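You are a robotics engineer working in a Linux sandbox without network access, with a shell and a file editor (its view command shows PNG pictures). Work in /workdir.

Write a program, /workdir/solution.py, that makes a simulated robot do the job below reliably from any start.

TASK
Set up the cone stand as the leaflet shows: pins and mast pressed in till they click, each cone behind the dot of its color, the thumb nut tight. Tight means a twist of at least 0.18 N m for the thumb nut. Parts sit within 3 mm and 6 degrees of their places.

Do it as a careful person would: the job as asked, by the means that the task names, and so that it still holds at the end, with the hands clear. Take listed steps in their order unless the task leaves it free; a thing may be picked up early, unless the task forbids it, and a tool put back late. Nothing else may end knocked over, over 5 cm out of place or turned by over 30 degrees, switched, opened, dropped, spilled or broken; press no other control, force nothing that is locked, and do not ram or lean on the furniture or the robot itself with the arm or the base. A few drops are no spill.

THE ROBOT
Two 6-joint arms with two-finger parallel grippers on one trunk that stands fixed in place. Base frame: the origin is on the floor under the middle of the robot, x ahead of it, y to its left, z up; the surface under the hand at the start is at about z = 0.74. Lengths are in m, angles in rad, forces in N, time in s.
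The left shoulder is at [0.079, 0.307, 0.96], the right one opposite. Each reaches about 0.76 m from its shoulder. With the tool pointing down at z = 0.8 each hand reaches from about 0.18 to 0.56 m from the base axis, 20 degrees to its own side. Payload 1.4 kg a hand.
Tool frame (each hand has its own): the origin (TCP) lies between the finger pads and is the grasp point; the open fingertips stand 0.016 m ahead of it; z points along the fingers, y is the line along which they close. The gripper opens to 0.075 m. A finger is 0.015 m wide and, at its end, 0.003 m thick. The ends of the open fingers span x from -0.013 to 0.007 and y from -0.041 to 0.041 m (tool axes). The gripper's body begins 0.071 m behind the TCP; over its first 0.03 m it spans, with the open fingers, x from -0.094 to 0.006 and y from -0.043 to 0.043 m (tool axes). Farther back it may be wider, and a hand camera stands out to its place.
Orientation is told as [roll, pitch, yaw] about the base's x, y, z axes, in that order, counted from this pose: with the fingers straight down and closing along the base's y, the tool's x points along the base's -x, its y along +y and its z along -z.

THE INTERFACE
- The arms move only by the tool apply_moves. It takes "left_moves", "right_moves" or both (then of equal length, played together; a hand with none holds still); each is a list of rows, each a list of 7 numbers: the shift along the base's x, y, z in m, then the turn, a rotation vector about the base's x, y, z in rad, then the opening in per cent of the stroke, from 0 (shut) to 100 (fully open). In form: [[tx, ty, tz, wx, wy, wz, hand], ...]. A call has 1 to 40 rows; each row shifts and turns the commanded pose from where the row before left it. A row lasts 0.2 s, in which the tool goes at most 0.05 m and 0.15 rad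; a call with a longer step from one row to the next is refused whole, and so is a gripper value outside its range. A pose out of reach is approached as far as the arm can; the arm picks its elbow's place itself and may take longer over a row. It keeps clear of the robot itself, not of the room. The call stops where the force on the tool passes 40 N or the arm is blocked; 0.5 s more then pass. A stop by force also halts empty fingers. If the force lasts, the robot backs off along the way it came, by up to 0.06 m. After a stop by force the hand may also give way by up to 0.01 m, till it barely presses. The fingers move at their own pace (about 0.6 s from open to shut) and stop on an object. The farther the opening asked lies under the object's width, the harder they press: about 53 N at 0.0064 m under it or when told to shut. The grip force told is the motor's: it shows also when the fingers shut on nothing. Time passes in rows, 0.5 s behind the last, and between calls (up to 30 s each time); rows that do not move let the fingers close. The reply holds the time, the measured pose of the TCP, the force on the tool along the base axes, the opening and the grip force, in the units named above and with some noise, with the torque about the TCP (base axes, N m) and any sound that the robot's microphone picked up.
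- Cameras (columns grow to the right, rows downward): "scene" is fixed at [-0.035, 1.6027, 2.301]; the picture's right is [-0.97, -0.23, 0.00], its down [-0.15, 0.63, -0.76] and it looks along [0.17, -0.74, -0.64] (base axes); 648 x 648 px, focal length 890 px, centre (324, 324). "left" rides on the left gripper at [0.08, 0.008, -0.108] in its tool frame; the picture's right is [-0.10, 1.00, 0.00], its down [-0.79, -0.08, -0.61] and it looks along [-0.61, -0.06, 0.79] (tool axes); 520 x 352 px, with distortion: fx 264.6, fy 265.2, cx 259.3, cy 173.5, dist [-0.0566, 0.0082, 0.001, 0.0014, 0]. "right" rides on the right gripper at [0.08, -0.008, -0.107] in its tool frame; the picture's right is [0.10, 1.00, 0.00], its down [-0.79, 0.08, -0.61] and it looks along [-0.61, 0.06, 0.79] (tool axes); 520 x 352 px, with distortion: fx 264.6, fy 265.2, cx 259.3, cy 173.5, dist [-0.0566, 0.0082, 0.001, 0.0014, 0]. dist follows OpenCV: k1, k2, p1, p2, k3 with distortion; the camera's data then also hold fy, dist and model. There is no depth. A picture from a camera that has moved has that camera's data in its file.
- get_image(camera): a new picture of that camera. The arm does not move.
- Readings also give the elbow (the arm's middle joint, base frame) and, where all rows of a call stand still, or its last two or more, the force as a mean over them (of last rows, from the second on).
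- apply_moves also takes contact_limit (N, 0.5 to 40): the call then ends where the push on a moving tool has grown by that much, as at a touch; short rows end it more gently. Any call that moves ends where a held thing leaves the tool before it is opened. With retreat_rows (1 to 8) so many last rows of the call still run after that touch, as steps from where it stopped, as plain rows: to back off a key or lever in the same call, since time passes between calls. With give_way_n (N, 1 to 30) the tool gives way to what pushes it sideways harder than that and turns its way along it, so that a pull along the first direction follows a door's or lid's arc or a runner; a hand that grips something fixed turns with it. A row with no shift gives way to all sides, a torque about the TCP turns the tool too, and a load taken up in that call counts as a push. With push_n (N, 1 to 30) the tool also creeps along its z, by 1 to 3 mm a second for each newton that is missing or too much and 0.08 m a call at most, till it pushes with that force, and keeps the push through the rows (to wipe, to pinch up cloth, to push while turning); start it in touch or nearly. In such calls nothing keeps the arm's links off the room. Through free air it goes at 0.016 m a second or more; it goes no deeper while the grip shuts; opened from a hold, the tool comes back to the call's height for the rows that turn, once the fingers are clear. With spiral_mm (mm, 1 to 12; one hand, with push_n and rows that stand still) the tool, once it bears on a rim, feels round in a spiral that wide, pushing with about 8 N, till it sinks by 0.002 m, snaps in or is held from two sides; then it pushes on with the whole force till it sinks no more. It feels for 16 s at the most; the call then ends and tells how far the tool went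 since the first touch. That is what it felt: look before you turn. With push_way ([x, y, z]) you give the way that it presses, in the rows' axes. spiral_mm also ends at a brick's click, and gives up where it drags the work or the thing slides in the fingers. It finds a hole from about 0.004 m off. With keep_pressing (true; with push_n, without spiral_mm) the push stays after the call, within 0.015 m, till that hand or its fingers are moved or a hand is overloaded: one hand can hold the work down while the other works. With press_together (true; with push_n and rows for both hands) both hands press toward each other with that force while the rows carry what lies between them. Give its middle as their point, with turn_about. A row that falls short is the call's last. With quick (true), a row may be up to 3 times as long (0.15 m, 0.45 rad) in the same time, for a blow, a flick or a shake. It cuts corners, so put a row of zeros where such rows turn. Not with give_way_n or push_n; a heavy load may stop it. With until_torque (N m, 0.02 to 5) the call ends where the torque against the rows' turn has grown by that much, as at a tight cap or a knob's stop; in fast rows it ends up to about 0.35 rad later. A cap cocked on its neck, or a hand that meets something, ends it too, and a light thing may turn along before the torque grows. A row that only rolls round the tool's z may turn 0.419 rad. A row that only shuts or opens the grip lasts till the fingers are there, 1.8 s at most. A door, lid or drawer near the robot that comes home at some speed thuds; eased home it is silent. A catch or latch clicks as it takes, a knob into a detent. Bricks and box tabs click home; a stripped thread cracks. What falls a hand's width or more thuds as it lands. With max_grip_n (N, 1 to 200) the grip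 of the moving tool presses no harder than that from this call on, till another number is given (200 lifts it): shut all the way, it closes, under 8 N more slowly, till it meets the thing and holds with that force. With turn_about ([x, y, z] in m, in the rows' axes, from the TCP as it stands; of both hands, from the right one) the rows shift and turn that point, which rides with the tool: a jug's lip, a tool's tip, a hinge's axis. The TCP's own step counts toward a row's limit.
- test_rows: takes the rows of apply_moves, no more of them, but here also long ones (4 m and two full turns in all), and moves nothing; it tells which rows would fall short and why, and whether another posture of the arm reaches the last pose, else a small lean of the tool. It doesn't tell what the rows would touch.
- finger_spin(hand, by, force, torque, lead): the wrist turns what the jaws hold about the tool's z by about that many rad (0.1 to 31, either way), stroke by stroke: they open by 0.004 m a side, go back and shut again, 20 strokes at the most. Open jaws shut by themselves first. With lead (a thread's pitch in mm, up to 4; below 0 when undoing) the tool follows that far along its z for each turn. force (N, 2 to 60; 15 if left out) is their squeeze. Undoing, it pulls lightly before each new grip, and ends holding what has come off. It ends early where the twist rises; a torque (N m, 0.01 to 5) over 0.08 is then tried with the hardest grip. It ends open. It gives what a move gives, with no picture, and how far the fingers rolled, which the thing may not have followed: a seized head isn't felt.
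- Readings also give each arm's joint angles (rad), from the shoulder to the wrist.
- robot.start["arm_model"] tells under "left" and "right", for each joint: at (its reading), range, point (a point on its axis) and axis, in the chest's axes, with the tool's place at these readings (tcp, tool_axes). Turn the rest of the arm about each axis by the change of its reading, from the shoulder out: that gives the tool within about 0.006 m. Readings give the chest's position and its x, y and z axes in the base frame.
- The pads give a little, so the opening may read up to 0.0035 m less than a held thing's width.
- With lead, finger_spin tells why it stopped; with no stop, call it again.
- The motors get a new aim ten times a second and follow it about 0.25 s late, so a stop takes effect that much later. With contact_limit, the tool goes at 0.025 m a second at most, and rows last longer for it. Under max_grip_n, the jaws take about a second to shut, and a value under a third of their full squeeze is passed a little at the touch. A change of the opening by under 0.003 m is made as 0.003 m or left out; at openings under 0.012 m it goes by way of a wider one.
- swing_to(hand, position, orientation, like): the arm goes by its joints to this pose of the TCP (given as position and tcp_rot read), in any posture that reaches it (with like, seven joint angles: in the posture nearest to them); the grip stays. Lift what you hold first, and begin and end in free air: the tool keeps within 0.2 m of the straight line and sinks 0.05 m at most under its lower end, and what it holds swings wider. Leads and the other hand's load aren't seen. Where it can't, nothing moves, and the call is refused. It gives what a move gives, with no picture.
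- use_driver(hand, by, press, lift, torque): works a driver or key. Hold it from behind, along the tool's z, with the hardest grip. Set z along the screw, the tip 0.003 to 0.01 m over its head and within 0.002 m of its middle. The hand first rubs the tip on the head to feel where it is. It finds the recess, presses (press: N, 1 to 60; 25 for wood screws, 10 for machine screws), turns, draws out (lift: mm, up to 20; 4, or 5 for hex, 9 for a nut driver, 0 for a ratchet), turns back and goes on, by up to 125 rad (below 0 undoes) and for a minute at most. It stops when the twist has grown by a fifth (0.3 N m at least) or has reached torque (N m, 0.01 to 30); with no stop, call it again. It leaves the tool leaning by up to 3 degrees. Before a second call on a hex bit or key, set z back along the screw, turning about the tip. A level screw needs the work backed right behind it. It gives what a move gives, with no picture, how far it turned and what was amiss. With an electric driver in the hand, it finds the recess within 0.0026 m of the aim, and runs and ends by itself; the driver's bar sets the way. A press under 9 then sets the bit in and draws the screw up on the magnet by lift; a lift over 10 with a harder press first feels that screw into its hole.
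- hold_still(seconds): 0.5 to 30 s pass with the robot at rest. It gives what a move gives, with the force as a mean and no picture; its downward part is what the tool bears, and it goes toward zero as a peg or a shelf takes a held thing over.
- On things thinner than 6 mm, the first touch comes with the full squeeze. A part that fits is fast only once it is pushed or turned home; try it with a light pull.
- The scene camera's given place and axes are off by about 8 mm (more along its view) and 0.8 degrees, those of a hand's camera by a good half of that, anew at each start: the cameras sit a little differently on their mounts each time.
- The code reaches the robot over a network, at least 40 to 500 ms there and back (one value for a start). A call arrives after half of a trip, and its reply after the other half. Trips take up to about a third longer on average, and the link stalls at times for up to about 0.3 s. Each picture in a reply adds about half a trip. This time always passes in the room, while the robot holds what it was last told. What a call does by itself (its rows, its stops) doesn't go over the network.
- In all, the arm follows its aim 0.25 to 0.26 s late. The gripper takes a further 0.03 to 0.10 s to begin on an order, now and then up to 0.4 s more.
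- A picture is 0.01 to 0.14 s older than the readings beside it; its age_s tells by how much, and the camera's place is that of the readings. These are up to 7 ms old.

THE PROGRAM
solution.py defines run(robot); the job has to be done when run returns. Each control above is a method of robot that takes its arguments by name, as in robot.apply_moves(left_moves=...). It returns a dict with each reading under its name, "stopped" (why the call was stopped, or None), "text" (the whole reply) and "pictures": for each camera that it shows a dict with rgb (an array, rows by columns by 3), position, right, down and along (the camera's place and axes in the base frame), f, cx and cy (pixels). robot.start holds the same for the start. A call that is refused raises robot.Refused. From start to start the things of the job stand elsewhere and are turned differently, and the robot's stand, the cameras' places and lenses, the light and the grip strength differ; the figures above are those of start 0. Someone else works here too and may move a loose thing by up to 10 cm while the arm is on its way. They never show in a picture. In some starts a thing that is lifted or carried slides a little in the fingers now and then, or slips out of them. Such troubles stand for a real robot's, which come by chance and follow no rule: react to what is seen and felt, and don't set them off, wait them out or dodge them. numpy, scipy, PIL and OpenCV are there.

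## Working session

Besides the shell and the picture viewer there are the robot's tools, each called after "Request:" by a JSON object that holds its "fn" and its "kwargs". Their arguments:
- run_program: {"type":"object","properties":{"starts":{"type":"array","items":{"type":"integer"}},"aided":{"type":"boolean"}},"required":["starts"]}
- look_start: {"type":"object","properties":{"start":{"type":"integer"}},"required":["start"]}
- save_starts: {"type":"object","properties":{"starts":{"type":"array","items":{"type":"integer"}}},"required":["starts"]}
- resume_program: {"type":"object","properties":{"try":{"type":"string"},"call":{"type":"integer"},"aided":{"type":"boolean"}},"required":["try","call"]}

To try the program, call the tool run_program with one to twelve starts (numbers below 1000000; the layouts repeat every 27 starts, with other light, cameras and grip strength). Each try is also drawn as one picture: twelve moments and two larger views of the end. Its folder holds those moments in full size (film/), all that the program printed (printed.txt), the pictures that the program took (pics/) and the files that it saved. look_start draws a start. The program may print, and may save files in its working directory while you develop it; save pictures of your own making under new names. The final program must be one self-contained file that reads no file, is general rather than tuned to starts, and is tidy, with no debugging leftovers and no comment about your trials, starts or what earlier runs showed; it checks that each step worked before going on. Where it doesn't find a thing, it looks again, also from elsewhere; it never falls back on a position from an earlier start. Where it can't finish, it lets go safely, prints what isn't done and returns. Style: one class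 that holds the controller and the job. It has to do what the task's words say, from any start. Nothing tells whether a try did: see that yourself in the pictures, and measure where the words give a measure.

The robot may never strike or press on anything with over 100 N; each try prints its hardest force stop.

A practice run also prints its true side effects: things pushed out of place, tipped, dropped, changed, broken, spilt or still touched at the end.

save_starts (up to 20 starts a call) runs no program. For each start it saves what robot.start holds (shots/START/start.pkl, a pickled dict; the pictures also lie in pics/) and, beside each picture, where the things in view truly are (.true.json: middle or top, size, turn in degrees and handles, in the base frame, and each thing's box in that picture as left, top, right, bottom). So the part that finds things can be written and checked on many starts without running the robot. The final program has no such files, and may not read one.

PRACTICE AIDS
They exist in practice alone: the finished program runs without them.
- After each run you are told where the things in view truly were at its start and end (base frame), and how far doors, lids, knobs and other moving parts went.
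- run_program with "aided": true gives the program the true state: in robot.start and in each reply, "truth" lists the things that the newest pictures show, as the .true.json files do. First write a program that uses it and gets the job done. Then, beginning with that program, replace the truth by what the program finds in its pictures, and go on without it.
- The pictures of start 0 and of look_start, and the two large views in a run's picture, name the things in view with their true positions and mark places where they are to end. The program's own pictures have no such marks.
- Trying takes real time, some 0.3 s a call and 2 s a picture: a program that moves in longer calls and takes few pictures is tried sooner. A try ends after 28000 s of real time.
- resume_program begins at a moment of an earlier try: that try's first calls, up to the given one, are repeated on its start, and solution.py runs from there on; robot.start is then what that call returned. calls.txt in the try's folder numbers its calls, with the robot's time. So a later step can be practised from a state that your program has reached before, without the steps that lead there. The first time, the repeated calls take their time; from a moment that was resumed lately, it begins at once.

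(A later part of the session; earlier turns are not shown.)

```bash
cd /workdir && cat src/d_ctl.py
```

```text
# ------------------------------------------------------------------------------- controller

TRUNK = [block(shift(0.08), 0.083, 0.46, 0.0, 0.78, 0.856), block(shift(-0.04), 0, 0, 0.07, 0.85, 1.6),
         *[block(shift(0.06, y), 0, 0, 0.06, 0.85, 1.0) for y in (-0.3, 0.3)]]
ROW_SHIFT, ROW_TURN = 0.038, 0.115
SIGHT = np.array([-math.sin(19 * DEG), 0, math.cos(19 * DEG)])   # past the fingers, tool axes
# Views from above as the left hand takes them: x, y, yaw and lean (degrees).
HIGH_VIEWS = [(0.37, 0.12, -15, 20), (0.30, 0.05, -80, 6), (0.30, 0.25, -70, 6), (0.30, 0.44, -65, 6),
              (0.40, 0.30, 0, 24), (0.36, 0.47, 15, 16), (0.30, 0.36, 75, 6), (0.30, 0.17, 60, 6)]
MORE_VIEWS = [(0.28, 0.30, 0, 2), (0.29, 0.10, -30, 3), (0.28, 0.52, 60, 8), (0.42, 0.2, 50, 20),
              (0.42, 0.42, -45, 20), (0.33, 0.0, -10, 14)]
GIVE = 0.35 * MM        # how far the readings sink for each newton that the hand presses with
ORDER = ('pin', 'holder', 'cone', 'mast', 'bar', 'nut')
PITCH, TIGHT = 1 * MM, 0.26
PULSE = np.array([0.35, 0.7, 1, 1, 1, 0.5, 0])       # shares of a push, one a row
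ATTEMPTS = 6
TOOL_DOUBT = spread(*[1.2 * MM] * 3, *[0.004] * 3)   # what the calibration leaves open
LOOSE, INFL = 0.1, 2


class ConeStand:
    """Controls both arms and puts the stand together.  A step that fails raises RuntimeError."""

    def __init__(self, robot):
        self.robot = robot
        self.state = np.zeros(39)     # the errors of both arms, then the base's x, y and yaw
        self.doubt = block_diag(arm_doubt(-1), arm_doubt(1), np.eye(3))
        self.hands = [Record(name=name, side=side, span=slice(18 * k, 18 * k + 18), order=100.0,
                             load=None, mount=None, sample=None, cream=None, lag=JOINT_LAG, sag=np.zeros(6))
                      for k, (name, side) in enumerate((('left', -1), ('right', 1)))]
        self.take_readings(robot.start)
        for hand in self.hands:
            hand.aim = hand.read
            hand.mount = inverse(hand.read) @ self.given_camera(robot.start['pictures'][hand.name])
        self.colours = None           # of the base's dots from left to right, once it is found
        self.base, self.rack = Part('base'), Part('rack')
        self.socket = Part('socket', parent=self.base, seat=pose(SOCKET * (1, 1, 0) + UP * BASE_TOP))
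        self.mast = Part('mast', parent=self.rack, seat=RACK_SEATS['mast'][0])
        self.bar, self.nut = Part('bar'), Part('nut')
        self.parts = [self.base, self.socket, self.rack, Part('block', parent=self.rack, seat=self.mast.seat),
                      *[Part('pin', parent=self.rack, seat=seat) for seat in RACK_SEATS['pin']],
                      self.mast, *[Part('cone', colour) for colour in SPOTS if colour != 'dark'], self.bar,
                      *[Part('holder') for _ in range(4)], self.nut]
        self.ceiling = TABLE + 0.2    # all that is not yet surveyed is taken to be lower than this
        self.bare = self.tray = None  # maps of the ground
        self.clutter, self.rims = [], []
        self.places = []
        self.clicked, self.stops, self.pulls = False, 0, 0

    def note(self, *words):
        pass

    # ---- readings and commands

    def take_readings(self, reply):
        for hand in self.hands:
            rotation = Rotation.from_euler('xyz', reply[hand.name + '_tcp_rot']).as_matrix()
            hand.read = pose(reply[hand.name + '_position'], rotation @ FINGERS_DOWN)
            hand.q = np.delete(reply[hand.name + '_joint angles'], 2)
            hand.opening = reply[hand.name + '_opening']
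            hand.force = np.array(reply[hand.name + '_ft_force'])
            hand.torque = np.array(reply[hand.name + '_ft_torque'])

    @staticmethod
    def given_camera(picture):
        axes = np.c_[picture['right'], picture['down'], picture['along']]
        return pose(picture['position'], Rotation.from_matrix(axes).as_matrix())

    def other(self, hand):
        return self.hands[hand is self.hands[0]]

    def tool(self, hand, q=None):
        """The tool's true pose, now or at given joint readings."""
        return true_tool(hand.side, self.state[hand.span], hand.q if q is None else q)

    def joints(self, hand, tool):
        return read_joints(hand.side, self.state[hand.span], tool)

    def joints_for(self, hand, tool):
        q = self.joints(hand, tool)
        if joint_room(q) < -0.035:
            raise RuntimeError(f'a pose is out of the {hand.name} arm\'s reach')
        return q

    def send(self, hand, path, quick=False):
        """Commands a row for each set of joint angles, or more where the step would be too long.

        Returns why the arm was stopped, or None.
        """
        aims = [hand.aim]
        for q in path:
            step = gap(aims[-1], forward(hand.side, np.clip(q, JOINT_LOW + 0.003, JOINT_HIGH - 0.003))[0])
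            count = int(max(norm(step[:3]) / 0.049, norm(step[3:]) / 0.148) / (3 if quick else 1)) + 1
            aims += [aims[-1] @ nudge(step * (k + 1) / count) for k in range(count)]
        rows = [[*(place_of(b) - place_of(a)).tolist(), *turn_of(b @ inverse(a)).tolist(), float(hand.order)]
                for a, b in zip(aims, aims[1:])]
        for first in range(0, len(rows), 40):
            stop = self.apply(hand, rows[first:first + 40], aims[min(first + 40, len(rows))], quick=quick)
            if stop:
                return stop
        return None

    def apply(self, hand, rows, aim, **options):
        """Plays rows, and returns why they were stopped or None.  A stop resets both arms' aims."""
        reply = self.robot.apply_moves(**{hand.name + '_moves': rows}, **options)
        self.take_readings(reply)
        self.listen(reply)
        stops = max([self.stops, *map(int, re.findall(r'stops so far: (\d+)', reply['text']))])
        short = 'out of reach' in reply['text']
        hand.aim = hand.read if short else aim
        if reply['stopped'] or stops > self.stops:
            for each in self.hands:
                each.aim = each.read
        self.stops = stops
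        return reply['stopped'] or ('out of reach' if short else None)

    def listen(self, reply):
        """Keeps track of whether a part has clicked in, and not popped out again."""
        for row in reply['text'].split('\n'):
            for sound in re.findall('snap|click|pop', row) if row.startswith('heard') else ():
                self.clicked = sound != 'pop'

    def stay(self, hand, rows=1, **options):
        self.apply(hand, [[0.0] * 6 + [float(hand.order)]] * rows, hand.aim, **options)

    def open_to(self, hand, width):
        hand.order = 100 * min(1.0, width / STROKE)
        self.stay(hand)

    def shut(self, hand, force):
        hand.order = 0.0
        self.stay(hand, 3, max_grip_n=force)

    def aimed_joints(self, hand):
        q = backward(hand.side, hand.aim)
        return hand.q if q is None else q

    def leg(self, hand, start, end, pace=1.0):
        """Joint angles, one set a row, along a straight line in joint space."""
        frames = [forward(hand.side, q)[0] for q in np.linspace(start, end, 9)]
        steps = np.array([gap(a, b) for a, b in zip(frames, frames[1:])])
        rows = 8 * max(norm(steps[:, :3]).max() / ROW_SHIFT, norm(steps[:, 3:]).max() / ROW_TURN)
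        return list(np.linspace(start, end, int(rows / pace) + 2)[1:])

    def straight(self, hand, start, end, step):
        """Joint angles, one set a row, along a straight line of the tool."""
        move, twist = place_of(end) - place_of(start), turn_of(end @ inverse(start))
        count = int(max(norm(move) / step, norm(twist) / (3 * step))) + 1
        return [self.joints_for(hand, pose(place_of(start) + share * move, turn(share * twist) @ start[:3, :3]))
                for share in np.linspace(0, 1, count + 1)[1:]]

    def droop(self, hand, q):
        """How far the joints hang behind their command, by the arm's own sag and by its load."""
        if hand.load is None:
            return hand.sag
        return hand.sag + lead_for(hand.side, q, place_of(forward(hand.side, q)[0]), UP * GRIPS[hand.load.kind].weight)

    def follow(self, hand, path, pushes=None, quick=False):
        """Takes the joints along a path, with the command ahead of them by their lag and their droop.

        Both are learnt in free air.  In touch with something, pushes gives each row's further lead.
        """
        lead, aims = np.clip(self.aimed_joints(hand) - hand.q - self.droop(hand, hand.q), -hand.lag, hand.lag), []
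        for before, q in zip([hand.q] + path, path):
            lead = np.clip(lead + 8 * (q - before), -hand.lag, hand.lag)
            aims.append(q + lead + self.droop(hand, q))
        distance = norm(path[-1] - hand.q)
        stop = self.send(hand, aims if pushes is None else np.add(aims, pushes), quick)
        self.check_hold(hand)
        if pushes is None:
            if stop:
                raise RuntimeError(f'the {hand.name} arm was stopped ({stop})')
            miss = np.clip(path[-1] - hand.q, -0.03, 0.03) * (abs(lead) == hand.lag)
            hand.sag = hand.sag + (0.7 if distance > 0.4 else 0.5) * miss
            hand.lag = np.clip(hand.lag + 0.1 * miss * np.sign(lead), 0.5 * JOINT_LAG, 1.6 * JOINT_LAG)

    def slide(self, hand, goal, step=0.012):
        """Moves the tool straight to a pose in free air."""
        self.follow(hand, self.straight(hand, self.tool(hand), goal, step))

    def stroke(self, hand, goal):
        """Lifts the tool and lowers it to a pose, every joint from the same side each time."""
        q, top = self.joints_for(hand, goal), shift(z=0.007) @ goal
        way = self.joints_for(hand, top) - q
        way = np.where(abs(way) > 0.004, np.sign(way), 1) * np.maximum(abs(way), 0.008)
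        rise = shift(z=max(0.0, top[2, 3] - self.tool(hand)[2, 3])) @ self.tool(hand)
        self.follow(hand, self.straight(hand, self.tool(hand), rise, 0.006) + self.straight(hand, rise, top, 0.012)[:-1]
                    + [q + share * way for share in (1, 1, 0.6, 0.25, 0)])

    def bear(self, hand, goal, point, forces, wiggle=0.0, quick=False):
        """Moves toward a pose while a point in the tool's frame pushes with one force a row."""
        path = self.straight(hand, self.tool(hand), goal, 0.006)
        path += path[-1:] * (len(forces) - len(path))
        forces = [forces[0]] * (len(path) - len(forces)) + list(forces)
        self.follow(hand, path, [lead_for(hand.side, path[-1], carry(goal, point), force)
                                 + wiggle * hand.lag * (1, 1, -1, 1, 1, 1) * (-1) ** k * (k < len(path) - 1)
                                 for k, force in enumerate(forces)], quick)

    # ---- paths

    def part_blocks(self, without=()):
        """All parts that are known and not held."""
        return [piece for part in self.parts if part.frame is not None and part.hand is None
                and part not in without for piece in blocks_of(part)]

    def blocks(self, without=()):
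        return TRUNK + self.clutter + self.part_blocks(without)

    def gauge(self, hand, others=None):
        """A function that tells the room round an arm at given joint angles.

        It counts the table, all known things, and the other arm now or at other joint angles.
        """
        other = self.other(hand)
        others = [other.q] if others is None else others
        blocks = np.array(self.blocks() + [floor(self.ceiling)])
        body = np.vstack([self.balls(other, q) for q in others])
        limbs = np.vstack([limb_balls(other.side, q) for q in others])

        def room(q):
            balls = self.balls(hand, q)
            return min(clearance(balls, blocks), apart(balls, body), apart(limb_balls(hand.side, q), limbs))

        return room

    def balls(self, hand, q, opening=None, load=True):
        """Balls that fill the hand, its load and the forearm; the fingers come first."""
        errors = self.state[hand.span]
        flange, places, _ = forward(hand.side, q + joint_errors(errors, q))
        own = hand_balls(hand.opening if opening is None else opening)
        if load and hand.load is not None:
            own = np.vstack([own, balls_at(hand.load.grip, BALLS[hand.load.kind])])
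        arm = np.c_[np.linspace(places[2], places[3], 5), np.full(5, 0.045)]
        return np.vstack([balls_at(flange @ nudge(errors[9:15]), own), arm]) + (*errors[15:], 0)

    def route(self, hand, start, goal):
        """Joint-space corners of a path that keeps clear of all known things, or None."""
        room_at = self.gauge(hand)
        ends = [(self.balls(hand, q), room_at(q)) for q in (start, goal)]

        def travelled(a, b):
            return norm(a[:, :3] - b[:, :3]).max()

        def clear(a, b):
            count = int(travelled(self.balls(hand, a), self.balls(hand, b)) / 0.015) + 2
            for share in sorted(np.linspace(0, 1, count), key=lambda s: abs(s - 0.5)):
                balls = self.balls(hand, a + share * (b - a))
                need = min(0.025, *[room - 0.002 + 0.1 * travelled(balls, end) for end, room in ends])
                if room_at(a + share * (b - a)) < need:
                    return False
            return True

        def ways_out(q):
            tool = self.tool(hand, q)
            outward = unit((place_of(tool) - shoulder(hand.side)) * (1, 1, 0))
            corners = [self.joints(hand, pose(place_of(tool) + up * UP - back * outward,
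                                              turn(lean * np.cross(outward, UP)) @ tool[:3, :3]))
                       for up in (0.04, 0.09, 0.15, 0.22) for back in (-0.06, 0.0, 0.05, 0.12)
                       for lean in (0.0, 0.4)]
            return [q] + [c for c in corners if joint_room(c) > 0.03 and clear(q, c)]

        if clear(start, goal):
            return [goal]
        pairs = [(a, b) for ups in [ways_out(goal)] for a in ways_out(start) for b in ups]
        for a, b in sorted(pairs, key=lambda p: norm(p[0] - start) + norm(p[1] - p[0]) + norm(goal - p[1])):
            if clear(a, b):
                return [q for q in (a, b) if q is not start and q is not goal] + [goal]
        return None

    def travel(self, hand, goal):
        """Takes the tool to a pose through free air, by way of its rest if there is no shorter path."""
        end, rest = self.joints_for(hand, goal), self.joints_for(hand, rest_pose(hand.side))
        corners, path = self.route(hand, hand.q, end), []
        if corners is None:
            legs = self.route(hand, hand.q, rest), self.route(hand, rest, end)
            if None in legs:
                raise RuntimeError(f'no clear path for the {hand.name} arm')
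            corners = legs[0] + legs[1]
        for a, b in zip([hand.q] + corners, corners):
            path += self.leg(hand, a, b, 0.85 if hand.load else 1.0) + [b]
        self.follow(hand, path)

    def park(self, hand):
        if norm(place_of(self.tool(hand) - rest_pose(hand.side))) > 0.04:
            self.travel(hand, rest_pose(hand.side))

    # ---- cameras and calibration

    def look(self, hand):
        """A picture of a hand's camera, with the grippers marked as hiding what is behind them."""
        reply = self.robot.get_image(camera=hand.name)
        self.listen(reply)
        shot = make_shot(reply['pictures'][hand.name], self.tool(hand) @ hand.mount)
        other = self.other(hand)
        shot.hand, shot.q, shot.opening, shot.other = hand, hand.q, hand.opening, (other, other.q, other.opening)
        self.mark_gripper(shot)
        return shot

    def mark_gripper(self, shot):
        shot.camera = self.tool(shot.hand, shot.q) @ shot.hand.mount
        shot.hidden[:] = 0
        for hand, q, opening in ((shot.hand, shot.q, shot.opening), shot.other):
            for piece in gripper_pieces(opening):
                corners = carry(self.tool(hand, q), piece)
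                if hand is shot.hand or carry(inverse(shot.camera), corners)[:, 2].min() > 0.03:
                    cover(shot.hidden, shot, corners)

    def tie_camera(self, shot):
        """Finds the open fingers in a picture and so the camera's place on the hand."""
        hand, outline = shot.hand, finger_outline(shot.hand.side)
        view = shot, np.zeros_like(shot.hidden)
        start = best_shift([view], [self.tool(hand, shot.q)], outline, grid(MM, 0.015, 0.015, 0.015))
        fit = fit_outline(view, outline, start, spread(*[0.005] * 3, *[0.006] * 3))
        if fit.share > 0.7:
            hand.mount, hand.sample = inverse(fit.frame) @ shot.camera, shot
            self.mark_gripper(shot)

    def put(self, part, frame):
        """Notes where a part is, and with it all that sits in it."""
        part.frame = frame
        if frame is not None:
            part.last = place_of(frame)
        for child in self.parts:
            if child.parent is part:
                self.put(child, None if frame is None else frame @ child.seat)

    def forget(self, part):
        """Notes that a part, or the rack that holds it, is not where it was."""
        if part.parent is self.rack:
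            part = self.rack
        self.put(part, part.frame)
        self.put(part, None)
        part.parent = part.place = None
        part.done = False

    def masked(self, shot, subject=None):
        """The shot's mask with the known parts added that may hide the subject (None: any)."""
        hidden, eye = shot.hidden.copy(), place_of(shot.camera)
        for part in self.parts:
            if part.frame is None or part in (subject, self.base, self.socket):
                continue
            frame = self.tool(part.hand) @ part.grip if part.hand else part.frame
            corners = carry(frame, HULLS[part.kind])
            if subject is not None and not part.hand and part.parent is not subject and (
                    corners[:, 2].max() < subject.frame[2, 3] + 0.008 or part is subject.parent
                    or norm(frame[:2, 3] - eye[:2]) > norm(subject.frame[:2, 3] - eye[:2]) - 0.01):
                continue
            if carry(inverse(shot.camera), corners)[:, 2].min() > 0.01:
                cover(hidden, shot, corners, 3)
        return hidden

    def see_base(self, shot):
        """The base's pose as this picture shows it, or None.  It also improves the calibration."""
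        view, fit = (shot, self.masked(shot)), None
        if self.colours:
            start = best_shift([view], [self.base.frame], base_outline, grid(MM, 0.008, 0.008, 0))
            fit = fit_outline(view, base_outline, start, spread(0.004, 0.004, 0.002, 0.006, 0.006, 0.02))
        if fit is None or fit.share < 0.75 or fit.hits < 60:
            found = find_base(shot, self.colours)
            if found is None:
                return None
            if self.colours is None:
                self.state[-3:] = *found.frame[:2, 3], heading(found.frame)
            fit = fit_outline(view, base_outline, found.frame, spread(*[0.008] * 3, *[0.03] * 3))
            if fit.share < 0.65 or fit.hits < 60:
                return None
            self.colours = found.colours
        seen = inverse(shot.camera) @ fit.frame
        self.learn(shot, seen, fit.doubt)
        self.mark_gripper(shot)
        pixels = project(shot, carry(shot.camera @ seen, PLAIN))
        plain = in_view(shot, pixels, view[1])
        if plain.sum() > 8:
            cream = np.median(sample(shot.smooth, pixels)[plain], 0)
            shot.hand.cream = cream if shot.hand.cream is None else 0.8 * shot.hand.cream + 0.2 * cream
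        return shot.camera @ seen

    def learn(self, shot, seen, noise):
        """Kalman update of the arm's errors and the base's place from one sight of the base."""
        hand = shot.hand

        def miss(state):
            camera = true_tool(hand.side, state[hand.span], shot.q) @ hand.mount
            return gap(seen, inverse(camera) @ on_table(*state[-3:]))

        lever = transport(inverse(hand.mount @ seen))
        noise = 3 * noise + lever @ spread(*[0.7 * MM] * 3, *[0.003] * 3) @ lever.T
        for drift in (0.1 * MM, 0.05):
            doubt = self.doubt + spread(*[0] * 36, drift, drift, 5 * drift)
            state = self.state
            for _ in range(3):
                off = miss(state)
                slopes = np.array([miss(state + 1e-5 * axis) - off for axis in np.eye(39)]).T / 1e-5
                surprise = off + slopes @ (self.state - state)
                weight = np.linalg.inv(slopes @ doubt @ slopes.T + noise)
                gain = doubt @ slopes.T @ weight
                state = self.state - gain @ surprise
            if surprise @ weight @ surprise < 25:
                self.state, self.doubt = state, doubt - gain @ slopes @ doubt
                break
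        self.put(self.base, on_table(*self.state[-3:]))

    def view_poses(self, hand, target, distances, leans, turns, others=None):
        """Clear and reachable tool poses whose camera sees the target past the fingers."""
        room_at, away = self.gauge(hand, others), target - shoulder(hand.side)
        for distance, lean, angle in itertools.product(distances, leans, turns):
            tool = hand_pose(target, math.atan2(away[1], away[0]) + angle * DEG, lean * DEG)
            tool = tool @ pose(-place_of(hand.mount) - distance * SIGHT)
            q = self.joints(hand, tool)
            if joint_room(q) > 0.06 and room_at(q) > 0.025:
                yield tool

    def share_shown(self, hand, tool, points):
        """The share of some points that a hand's camera would show past its open fingers."""
        moved = carry(hand.sample.camera @ inverse(tool @ hand.mount), points)
        return in_view(hand.sample, project(hand.sample, moved)).mean()

    def high_view(self, hand, x, y, yaw, lean):
        """A picture from above everything; y and yaw are given as for the left hand."""
        self.travel(hand, hand_pose((x, -hand.side * y, 1.0), -hand.side * yaw * DEG, lean * DEG))
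        return self.look(hand)

    def seek_base(self, hand):
        """Looks for the base from above; at first this also ties the camera to the open fingers."""
        self.park(self.other(hand))
        for view in ((0.34, 0.1, -20, 12), (0.28, 0.1, -20, 2), (0.37, 0.1, -20, 24), (0.35, 0.0, -20, 16),
                     (0.27, 0.0, -10, 8), (0.3, 0.2, -45, 10)):
            shot = self.high_view(hand, *view)
            if hand.sample is None:
                self.tie_camera(shot)
            if hand.sample and self.see_base(shot) is not None:
                return
        raise RuntimeError(f'the {hand.name} camera does not find the base')

    def calibrate(self, hand, distances, count):
        """Looks at the base from several sides, and returns the shots."""
        views = [(tool, self.joints(hand, tool)) for tool in self.view_poses(
            hand, carry(self.base.frame, (-0.01, 0, BASE_TOP)), distances, (-5, 8, 20, 32), range(-60, 61, 20))]
        shots, used = [], []
        while views and len(shots) < count and len(used) < 2 * count:
            used.append(hand.q)
            self.travel(hand, max(views, key=lambda view: norm(np.array(used) - view[1]).min())[0])
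            shot = self.look(hand)
            if self.see_base(shot) is not None:
                shots.append(shot)
        return shots
```

```bash
cd /workdir && cat src/e_see.py src/f_plan.py
```

```text
    # ---- finding the parts

    def survey(self):
        """Calibrates both arms, maps the ground and finds all parts."""
        for hand in self.hands:
            self.slide(hand, shift(z=1.01 - self.tool(hand)[2, 3]) @ self.tool(hand), 0.03)
        shots = []
        for hand in self.hands:
            self.seek_base(hand)
            shots += self.calibrate(hand, (0.36, 0.42, 0.48), 3)
            for view in HIGH_VIEWS:
                shots.append(self.high_view(hand, *view))
                self.see_base(shots[-1])
        self.study(shots)
        self.find_lost()
        self.places, self.ceiling = self.all_places(), TRAY
        for hand in self.hands[::-1]:
            self.park(self.other(hand))
            self.calibrate(hand, (0.2, 0.25), 3)

    def study(self, shots):
        for shot in shots:
            self.mark_gripper(shot)
        for part in self.lost():
            self.identify(part, shots)
        colours = ground_colours([(shot, self.masked(shot)) for shot in shots])
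        trays, self.bare, self.tray = ground_map(colours, self.base.frame)
        self.rims = [floor(TABLE - 0.01)] + [rim for tray in trays for rim in rim_blocks(tray)]
        self.clutter = clutter_blocks(self.bare | self.tray, self.base.frame[0, 3] + 0.12)

    def lost(self):
        return [part for part in self.parts if part.frame is None and part.parent is None]

    def find_lost(self):
        """Looks from above for the parts whose places are not known, nearest views first."""
        if not self.lost():
            return
        near, shots = self.lost()[0].last, []

        def distance(hand, view):
            x, y, yaw, lean = view
            ahead = 0.35 * math.tan((lean + 19) * DEG) - 0.1
            return math.hypot(x + ahead * math.cos(yaw * DEG) - near[0],
                              y + ahead * math.sin(yaw * DEG) + hand.side * near[1])

        for hand, view in sorted(itertools.product(self.hands, HIGH_VIEWS + MORE_VIEWS),
                                 key=lambda pair: distance(*pair))[:16]:
            self.park(self.other(hand))
            shots.append(self.high_view(hand, *view))
            if len(shots) % 2 == 0:
                for part in self.lost():
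                    self.identify(part, shots[-6:])
                if not self.lost():
                    return
        raise RuntimeError(f'the {self.lost()[0].kind} is not found')

    def identify(self, part, shots):
        """Searches the whole table in some shots for a lost part."""
        views, best, last = [(shot, self.masked(shot)) for shot in shots], None, part.last
        for frame in likely_places(views, part.kind, part.colour or SECTIONS[part.kind][0], 4):
            part.frame = frame
            fit = self.fit_resting(part, shots, 0.012)
            if fit is not None and (best is None or fit.share > best.share):
                best = fit
                if fit.share > 0.75:
                    break
        part.frame, part.last = None, last
        if best is not None and best.share > 0.5:
            self.put(part, best.frame)

    def fit_resting(self, part, shots, reach):
        """Fits a part that is not held in its three best shots; None if none shows enough of it."""
        outline = outline_of(part)
        views = [(shot, self.masked(shot, part)) for shot in shots]
        sights = [sight_of(*view, outline, part.frame) for view in views]
        views = [views[k] for k in np.argsort(sights)[-3:] if sights[k] > max(12, 0.3 * max(sights))]
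        if not views:
            return None
        tilt = 0.15 if part.parent is None and part.kind in ('holder', 'bar', 'nut') else 0.015
        middle = shift(z=SHAPES[part.kind][-1][-1] * MM / 2)
        starts = [part.frame @ middle @ pose(rotation=turn((0, roll, 0))) @ inverse(middle)
                  for roll in ((0, -0.4, 0.4) if part.kind == 'bar' and part.parent is None else (0,))]
        offsets = grid(max(0.7 * MM, reach / 10), reach, reach, 0)
        doubt = spread(0.005, 0.005, 0.003, tilt, tilt, 0.06 if part.parent is None else 0.002)
        return max((fuse([match(view, outline, start, offsets, doubt) for view in views]) for start in starts),
                   key=lambda fit: fit.share)

    def relocate(self, part, shot, reach):
        """Refits a part near where it was, and tells whether it is there; None if it is hidden."""
        fit = self.fit_resting(part, [shot], reach)
        if fit is None:
            return None
        if fit.share > 0.45 and not part.place:
            if part.parent is self.rack:
                part.seat = inverse(part.parent.frame) @ fit.frame
            self.put(part, fit.frame)
        return bool(fit.share > 0.45)

    def check_surroundings(self, shot):
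        """Raises if a loose part that should show in a shot has been moved."""
        moved = []
        for part in self.parts:
            if part.kind not in SECTIONS or part.frame is None or part.parent or part.hand:
                continue
            if not 0.03 < carry(inverse(shot.camera), place_of(part.frame))[2] < 0.35:
                continue
            _, pixels, normals, _ = trace(shot, part.frame, outline_of(part))
            pixels = pixels - 5 * normals
            seen = in_view(shot, pixels, self.masked(shot, part))
            if seen.sum() > 25 and seen.mean() > 0.4:
                tinted = sample(tint_mask(shot, part.colour or SECTIONS[part.kind][0]), pixels)[seen].mean()
                if tinted < 0.35 and not self.relocate(part, shot, 0.012):
                    moved.append(part)
        for part in moved:
            self.forget(part)
        if moved:
            raise RuntimeError(f'the {moved[0].kind} has been moved')

    # ---- measuring a held part

    def landmarks(self, shot, subject, lever):
        """Sights of the base and of the other parts fixed to it; lever(frame) gives their levers."""
        sights = [sighting(shot, self.masked(shot), base_outline, self.base.frame, lever(self.base.frame))]
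        done = [part for part in self.parts if part.done]
        for part in done:
            covered = any(other.kind == 'cone' and norm(other.frame[:2, 3] - part.frame[:2, 3]) < 0.01 for other in done)
            if part.kind in ('pin', 'mast', 'bar') and part is not subject and not covered:
                sights.append(sighting(shot, self.masked(shot, part), outline_of(part), part.frame, lever(part.frame)))
        return [sight for sight in sights if sight_of(shot, sight.hidden, sight.outline, sight.frame) > 1]

    def fit_against_stand(self, part, frame, doubt, shots, outline):
        """Fits a part along with the stand in some shots, whose cameras are each a little off.

        The unknowns are six-vectors: the part's move, then each shot's tool's error.  A held part
        shares the error of the last shot, which is its own hand's.
        """
        count, tools = len(shots), [self.tool(shot.hand, shot.q) for shot in shots]

        def lever(index, at, by):
            return np.kron(np.eye(count + 1)[index], transport(inverse(at) @ by))

        own = lever(0, frame, frame)
        whole = own + lever(count, frame, tools[-1]) if part.hand else own
        sights, marks = [], []
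        for k, (shot, tool) in enumerate(zip(shots, tools), 1):
            hidden = shot.hidden if shot.hand is part.hand else self.masked(shot, part)
            sights.append(sighting(shot, hidden, outline, frame, whole - lever(k, frame, tool)))
            marks += self.landmarks(shot, part, lambda at: -lever(k, at, tool))
        step, after = adjust(sights + marks, block_diag(doubt, *[TOOL_DOUBT] * count))
        return Record(frame=frame @ nudge(whole @ step), step=step[:6], doubt=after[:6, :6], marks=marks,
                      shares=[sight.share for sight in sights if sight.count > 12] or [0.0])

    def fit_held(self, part, shots, outline):
        """Fits a held part.  If it does not show where it was held, it is sought as having slid or turned."""
        tool, lever = self.tool(part.hand), transport(inverse(part.hold))
        roll, pitch = (0.01, 0.03) if part.kind in ('pin', 'mast') else (0.04, 0.05)
        loose = lever @ spread(0.002, 0.001, 0.003, roll, pitch, roll) @ lever.T
        start = tool @ part.hold
        fit = self.fit_against_stand(part, start, loose if part.doubt is None else part.doubt + LOOSE * loose, shots, outline)
        if min(fit.shares) < 0.8:
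            frames = [tool @ pose(rotation=turn((0, angle * DEG, 0))) @ part.hold for angle in range(-24, 25, 2)]
            axis = fit.frame[:3, 2]
            offsets = grid(MM, 0.006, 0.012) @ np.array([np.cross(tool[:3, 1], axis), 1.5 * axis])
            views = [(shot, shot.hidden if shot.hand is part.hand else self.masked(shot, part)) for shot in shots]
            slid = best_shift(views, frames, outline, offsets)
            wide = self.fit_against_stand(part, slid, loose, shots, outline)
            self.note('   wide', np.round(fit.shares, 2).tolist(), np.round(wide.shares, 2).tolist(), gap(fit.frame, wide.frame) * ((1000,) * 3 + (57,) * 3))
            if np.mean(wide.shares) > np.mean(fit.shares) + 0.1:
                fit, start = wide, slid
        if max(fit.shares) > 0.6:
            part.hold = inverse(tool) @ start @ nudge(fit.step)
            part.doubt = INFL * fit.doubt if len(shots) > 1 else part.doubt
        return fit

    def measure(self, part, place=None, lookouts=(), most=1):
        """Measures a held part against its place, with its own camera and from the nearest lookouts."""
        hand, witness, shots, sunk = part.hand, self.other(part.hand), [], -1
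        for lookout in sorted(lookouts, key=lambda tool: norm(gap(self.tool(witness), tool)))[:most]:
            if norm(gap(self.tool(witness), lookout)[:3]) > 0.02:
                self.travel(witness, lookout)
            shots.append(self.look(witness))
        self.check_hold(hand)
        shots.append(self.look(hand))
        if place is not None and place.parent is not None:
            for shot in shots:
                self.see_base(shot)
            for shot in shots:
                self.mark_gripper(shot)
            if part.kind in RACK_SEATS:
                sunk = place.entry - self.height(part, place)
        part.frame = self.tool(hand) @ part.grip
        fit = self.fit_held(part, shots, outline_of(part, sunk))
        count, hits = sum(mark.count for mark in fit.marks), sum(mark.hits for mark in fit.marks)
        self.note('measure', part.kind, np.round(fit.shares, 2).tolist(), f'marks {hits}/{count}', 'grip', gap(part.frame, fit.frame) * ((1000,) * 3 + (57,) * 3))
        if place is not None and place.parent is not None and count > 60 and hits < 0.4 * count:
            raise RuntimeError('the stand does not show where it was')
        if max(fit.shares) < 0.4:
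            raise RuntimeError(f'the {part.kind} does not show in the fingers')
        part.frame, part.grip = fit.frame, inverse(self.tool(hand)) @ fit.frame

    def lookouts(self, part, place, seated):
        """Poses for the other hand from which its camera sees a held part, its place and the base."""
        if not place.lookouts:
            return []
        hand, witness = part.hand, self.other(part.hand)
        meeting = carry(place_frame(place), UP * place.entry)
        target = meeting - UP * min(0.08, 0.45 * max(0.0, meeting[2] - TABLE - 0.09))
        hover = self.joints_for(hand, shift(z=place.entry + 3 * MM) @ seated)
        arm = [hand.q, hover] + [self.joints_for(hand, tool) for tool in (seated, seated @ shift(z=-0.05))]
        blocks = self.part_blocks([self.base, self.socket, place.parent, self.mast])
        balls, options = self.balls(hand, hover, load=part is self.bar), []
        wanted = carry(self.base.frame, BASE_EDGES[:, :3]), carry(self.tool(hand, hover) @ part.grip, HULLS[part.kind])
        self.open_to(witness, STROKE)
        for tool in self.view_poses(witness, target, (0.19, 0.23, 0.27, 0.32, 0.38), (5, 17, 28, 38, 46),
                                    range(-90, 91, 10), arm):
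            eye = place_of(tool @ witness.mount)
            ray = np.c_[np.linspace(target, eye, 36)[2:29], np.zeros(27)]
            if min(clearance(ray, blocks), apart(ray, balls)) > 0.004:
                way, shown = unit(eye - meeting), sum(self.share_shown(witness, tool, points) for points in wanted)
                options.append(Record(tool=tool, way=way, cost=norm(eye - meeting) + 0.3 * way[2] - 0.2 * shown))
        own = [unit(carry(self.tool(hand, hover), place_of(hand.mount)) - meeting)] * (place.lookouts == 1)

        def worth(chosen):
            ways = itertools.combinations(own + [option.way for option in chosen], 2)
            return min([0.8] + [norm(np.cross(a, b)) for a, b in ways]) - sum(option.cost for option in chosen)

        while True:
            best = max(itertools.combinations(options, min(place.lookouts, len(options))), key=worth)
            barred = [option.way for option in best
                      if self.route(witness, witness.q, self.joints(witness, option.tool)) is None]
            if not barred:
                return [option.tool for option in best]
            options = [option for option in options if norm(option.way - barred[0]) > 0.1]

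    # ---- planning a grasp

    def grasp_pose(self, part, way):
        """The tool's pose for taking a part.

        A way gives the hand's azimuth in the part's frame, its lean, its roll, and the share of the
        part's tilt that it follows.
        """
        spec, tipped = GRIPS[part.kind], np.cross(UP, part.frame[:3, 2])
        level = turn(-unit(tipped) * tilt_of(part.frame) * (1 - way.follow * (tilt_of(part.frame) > 5 * DEG)))
        frame = pose(carry(part.frame, UP * spec.height), level @ part.frame[:3, :3])
        tool = (frame @ spin(way.azimuth) @ pose(rotation=turn((way.roll, 0, 0)))
                @ hand_pose((0, 0, 0), 0, way.lean) @ shift(z=-spec.ahead))
        tips = balls_at(tool, hand_balls(spec.wide)[:FINGER_BALLS])
        return pose(frame[:3, 2] * max(0.0, TABLE + 2 * MM - (tips[:, 2] - tips[:, 3]).min())) @ tool

    def ease(self, hand, tools, opening, others, own, least=0.15):
        """Up to 1: how much room the joints and the hand have at all of some poses; 0 if too little.

        Only the gripper's body has to keep clear of the blocks called own.
        """
        poses = []
        for tool in tools:
            poses.append(self.joints(hand, tool))
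            if joint_room(poses[-1]) < 0.25 * least:
                return 0.0
        worst = 1.0
        for q in poses:
            balls = self.balls(hand, q, opening, False)
            worst = min(worst, joint_room(q) / 0.2, clearance(balls, others) / 0.015,
                        clearance(balls[FINGER_BALLS:], own) / 0.015)
            if worst < least:
                return 0.0
        return worst * (1 - 0.04 * abs(poses[0][5]) - 0.1 * abs(poses[0][4] - math.pi / 2))

    def surroundings(self, part, place=None):
        """The blocks of other things, and those of a part and of what it sits in or goes into."""
        parent = part.parent if place is None else place.parent
        spot = (part.frame if place is None else place_frame(place))[:2, 3]
        near = [p for p in self.parts if p is part or p.frame is not None and parent is not None and (
            p is self.base is parent or p.kind != 'rack' and norm(p.frame[:2, 3] - spot) < 0.01)]
        own = [piece for p in near if p is not part or place is None for piece in blocks_of(p)]
        return np.array(self.blocks(near)), np.array([floor(TRAY - 0.004)] + own)

    def taking(self, hand, part, way, others, own, least=0.15):
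        spec, tool = GRIPS[part.kind], self.grasp_pose(part, way)
        tools = [tool, shift(z=spec.lift) @ tool, tool @ shift(z=-0.045), tool @ shift(z=-0.09)]
        ease = self.ease(hand, tools, spec.wide, others, own, least)
        if ease > 0 and tool[2, 3] < RIM + 0.04:
            tips = np.vstack([balls_at(tool, hand_balls(width)[:FINGER_BALLS]) for width in (spec.wide, spec.width)])
            ease *= np.clip(0.6 + clearance(tips, self.rims) / 0.01, 0.25, 1)
        return ease

    def takings(self, part):
        """For each hand's name and lean: the ease of the best way to take a part, and that way."""
        spec, blocks, found = GRIPS[part.kind], self.surroundings(part), {}
        fits = [(1, 0)] + [(0.5, 0), (0, 0)] * (tilt_of(part.frame) > 5 * DEG)
        fits += [(1, roll) for roll in (-9, 9, -17, 17) if part.parent is None]
        for hand, lean in itertools.product(self.hands, spec.leans):
            best = 0.0, None
            for follow, roll in fits:
                worth = 1 - (abs(roll) + (1 - follow) * tilt_of(part.frame) / DEG) / 30
                for azimuth in spec.azimuths if worth > best[0] else ():
                    way = Record(azimuth=azimuth * DEG, lean=lean * DEG, follow=follow, roll=roll * DEG)
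                    best = max(best, (worth * self.taking(hand, part, way, *blocks), way), key=lambda pair: pair[0])
            found[hand.name, lean] = best
        return found

    def settings(self, hand, part, grip, place):
        """The ease of setting a part down at a place, for each turn about the place's z."""
        spec, blocks, eases = GRIPS[part.kind], self.surroundings(part, place), {}
        for angle in spec.turns:
            tool = place_frame(place) @ spin(angle * DEG) @ inverse(grip)
            tools = [tool, shift(z=place.entry + HOVER) @ tool, tool @ shift(z=-0.05)]
            eases[angle] = self.ease(hand, tools, spec.width + 0.014, *blocks)
        return eases

    @staticmethod
    def widest_stroke(eases):
        """The longest run of turns (degrees, lowest and highest) that are all easy."""
        runs = [list(run) for easy, run in itertools.groupby(range(-360, 360, 15), lambda a: eases[a % 360] > 0.35)
                if easy]
        longest = max(runs, key=len, default=[0])
        return longest[0], longest[-1]

    def leavings(self, part, place):
        """For each hand's name and lean: the ease of the best way to set a part down at a place."""
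        return {(hand.name, lean): max(self.settings(hand, part, plain_grip(part, lean), place).values())
                for hand, lean in itertools.product(self.hands, GRIPS[part.kind].leans)}

    def softness(self, hand, tool, point):
        """How far the command has to lead for each newton that a point is pressed down with."""
        q = self.joints_for(hand, tool)
        pressing = q + lead_for(hand.side, q, point, -UP)
        return norm(place_of(forward(hand.side, pressing)[0]) - place_of(forward(hand.side, q)[0]))

    def firm_plan(self, part):
        """The grasp of a part in its place that presses it best, or turns it farthest at a stroke."""
        plans = []
        for (name, lean), (ease, way) in self.takings(part).items():
            hand = self.hands[name == 'right']
            if ease > 0 and part is self.nut:
                low, high = self.widest_stroke(self.settings(hand, part, plain_grip(part, lean), part.place))
                middle = Record(azimuth=(low + high) / 2 * DEG, lean=lean * DEG, follow=1, roll=0)
                way = middle if self.taking(hand, part, middle, *self.surroundings(part)) else way
                ease = min(ease, 0.5) * min(high - low, 165) / 165 * (1 - 0.005 * lean)
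            elif ease > 0:
                ease = min(ease, 0.5) * MM / self.softness(hand, self.grasp_pose(part, way), place_of(part.frame))
            plans.append(Record(part=part, hand=hand, way=way, ease=ease))
        best = max(plans, key=lambda plan: plan.ease)
        if best.ease == 0:
            raise RuntimeError(f'there is no way to fasten the {part.kind}')
        return best

    def pair_up(self, part, place, takings, leavings):
        """The best plan that takes a part to a place; its ease is 0 if there is none."""
        def ease(key):
            return min(takings[key][0], leavings[key]) * (1 - 0.012 * abs(key[1] - GRIPS[part.kind].leans[0]))

        key = max(takings, key=ease)
        return Record(part=part, place=place, hand=self.hands[key[0] == 'right'], way=takings[key][1], ease=ease(key))

    def next_plan(self, parts, places):
        """Shares places out among parts and chooses what to do first: far places before near ones."""
        takings = [self.takings(part) for part in parts]
        leavings = [self.leavings(parts[0], place) for place in places]
        table = [[self.pair_up(part, place, taking, leaving) for place, leaving in zip(places, leavings)]
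                 for part, taking in zip(parts, takings)]
        choices = [[row[k] for row, k in zip(table, order)] for order in itertools.permutations(range(len(places)))]
        plans = max((plans for plans in choices if all(p.part.colour == p.place.colour for p in plans)),
                    key=lambda plans: sum(math.log(plan.ease + 0.01) for plan in plans))
        return max(plans, key=lambda plan: (
            min(plan.ease, 0.4), round(norm(place_of(place_frame(plan.place)) - shoulder(plan.hand.side)), 2),
            plan.ease))

    def spare_places(self, part, keep_out=()):
        """Places on free, level ground where a part can be set down, the best first."""
        half_x, half_y, radius = np.array(SHAPES[part.kind][0][:3]) * MM
        reach = [int(size / CELL) * 2 + 1 for size in (half_x + radius + 0.008, 0.8 * half_y + radius + 0.008)]
        blocks, spots = np.array(self.clutter + self.part_blocks([part]) + list(keep_out)), []
        for ground, height in ((self.bare, TABLE), (self.tray, TRAY)):
            level = cv2.erode(np.uint8(ground), np.ones(reach, np.uint8))[::3, ::3] > 0
            for x, y in CELLS[::3, ::3][level]:
                away = math.hypot(x - 0.06, abs(y) - 0.3)
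                if 0.24 < away < 0.55:
                    room = clearance(balls_at(shift(x, y, height), BALLS[part.kind]), blocks)
                    if room > 0.012:
                        spots.append((abs(away - 0.36) + 0.25 * abs(y) + 0.2 * norm(part.frame[:2, 3] - (x, y))
                                      - 4 * min(room, 0.045), x, y, height))
        chosen = []
        for _, *spot in sorted(spots):
            if len(chosen) < 20 and all(norm(np.subtract(spot, other)) > 0.045 for other in chosen):
                chosen.append(spot)
        return [new_place(part.kind, None, shift(*spot)) for spot in chosen]

    def spare_place(self, part):
        """Where a held part can be put down for now."""
        for place in self.spare_places(part):
            if max(self.settings(part.hand, part, part.grip, place).values()) > 0:
                return place
        raise RuntimeError(f'there is no place to put the {part.kind} down')

    def spare_plan(self, part, places, keep_out=()):
        """A plan that sets a part down on the ground, from where it can reach one of its places; or None."""
        takings, onward = self.takings(part), [self.leavings(part, place) for place in places]
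        origin, best = part.frame, None
        for place in self.spare_places(part, keep_out) if part.kind not in RACK_SEATS else ():
            plan = self.pair_up(part, place, takings, self.leavings(part, place))
            if plan.ease > (best.ease if best else 0) and places:
                part.frame = place.seat
                again = self.takings(part)
                plan.ease = min(plan.ease, max(self.pair_up(part, None, again, leaving).ease for leaving in onward))
                part.frame = origin
            if best is None or plan.ease > best.ease:
                best = plan
            if best.ease > 0.55:
                break
        return best if best and best.ease > 0 else None
```

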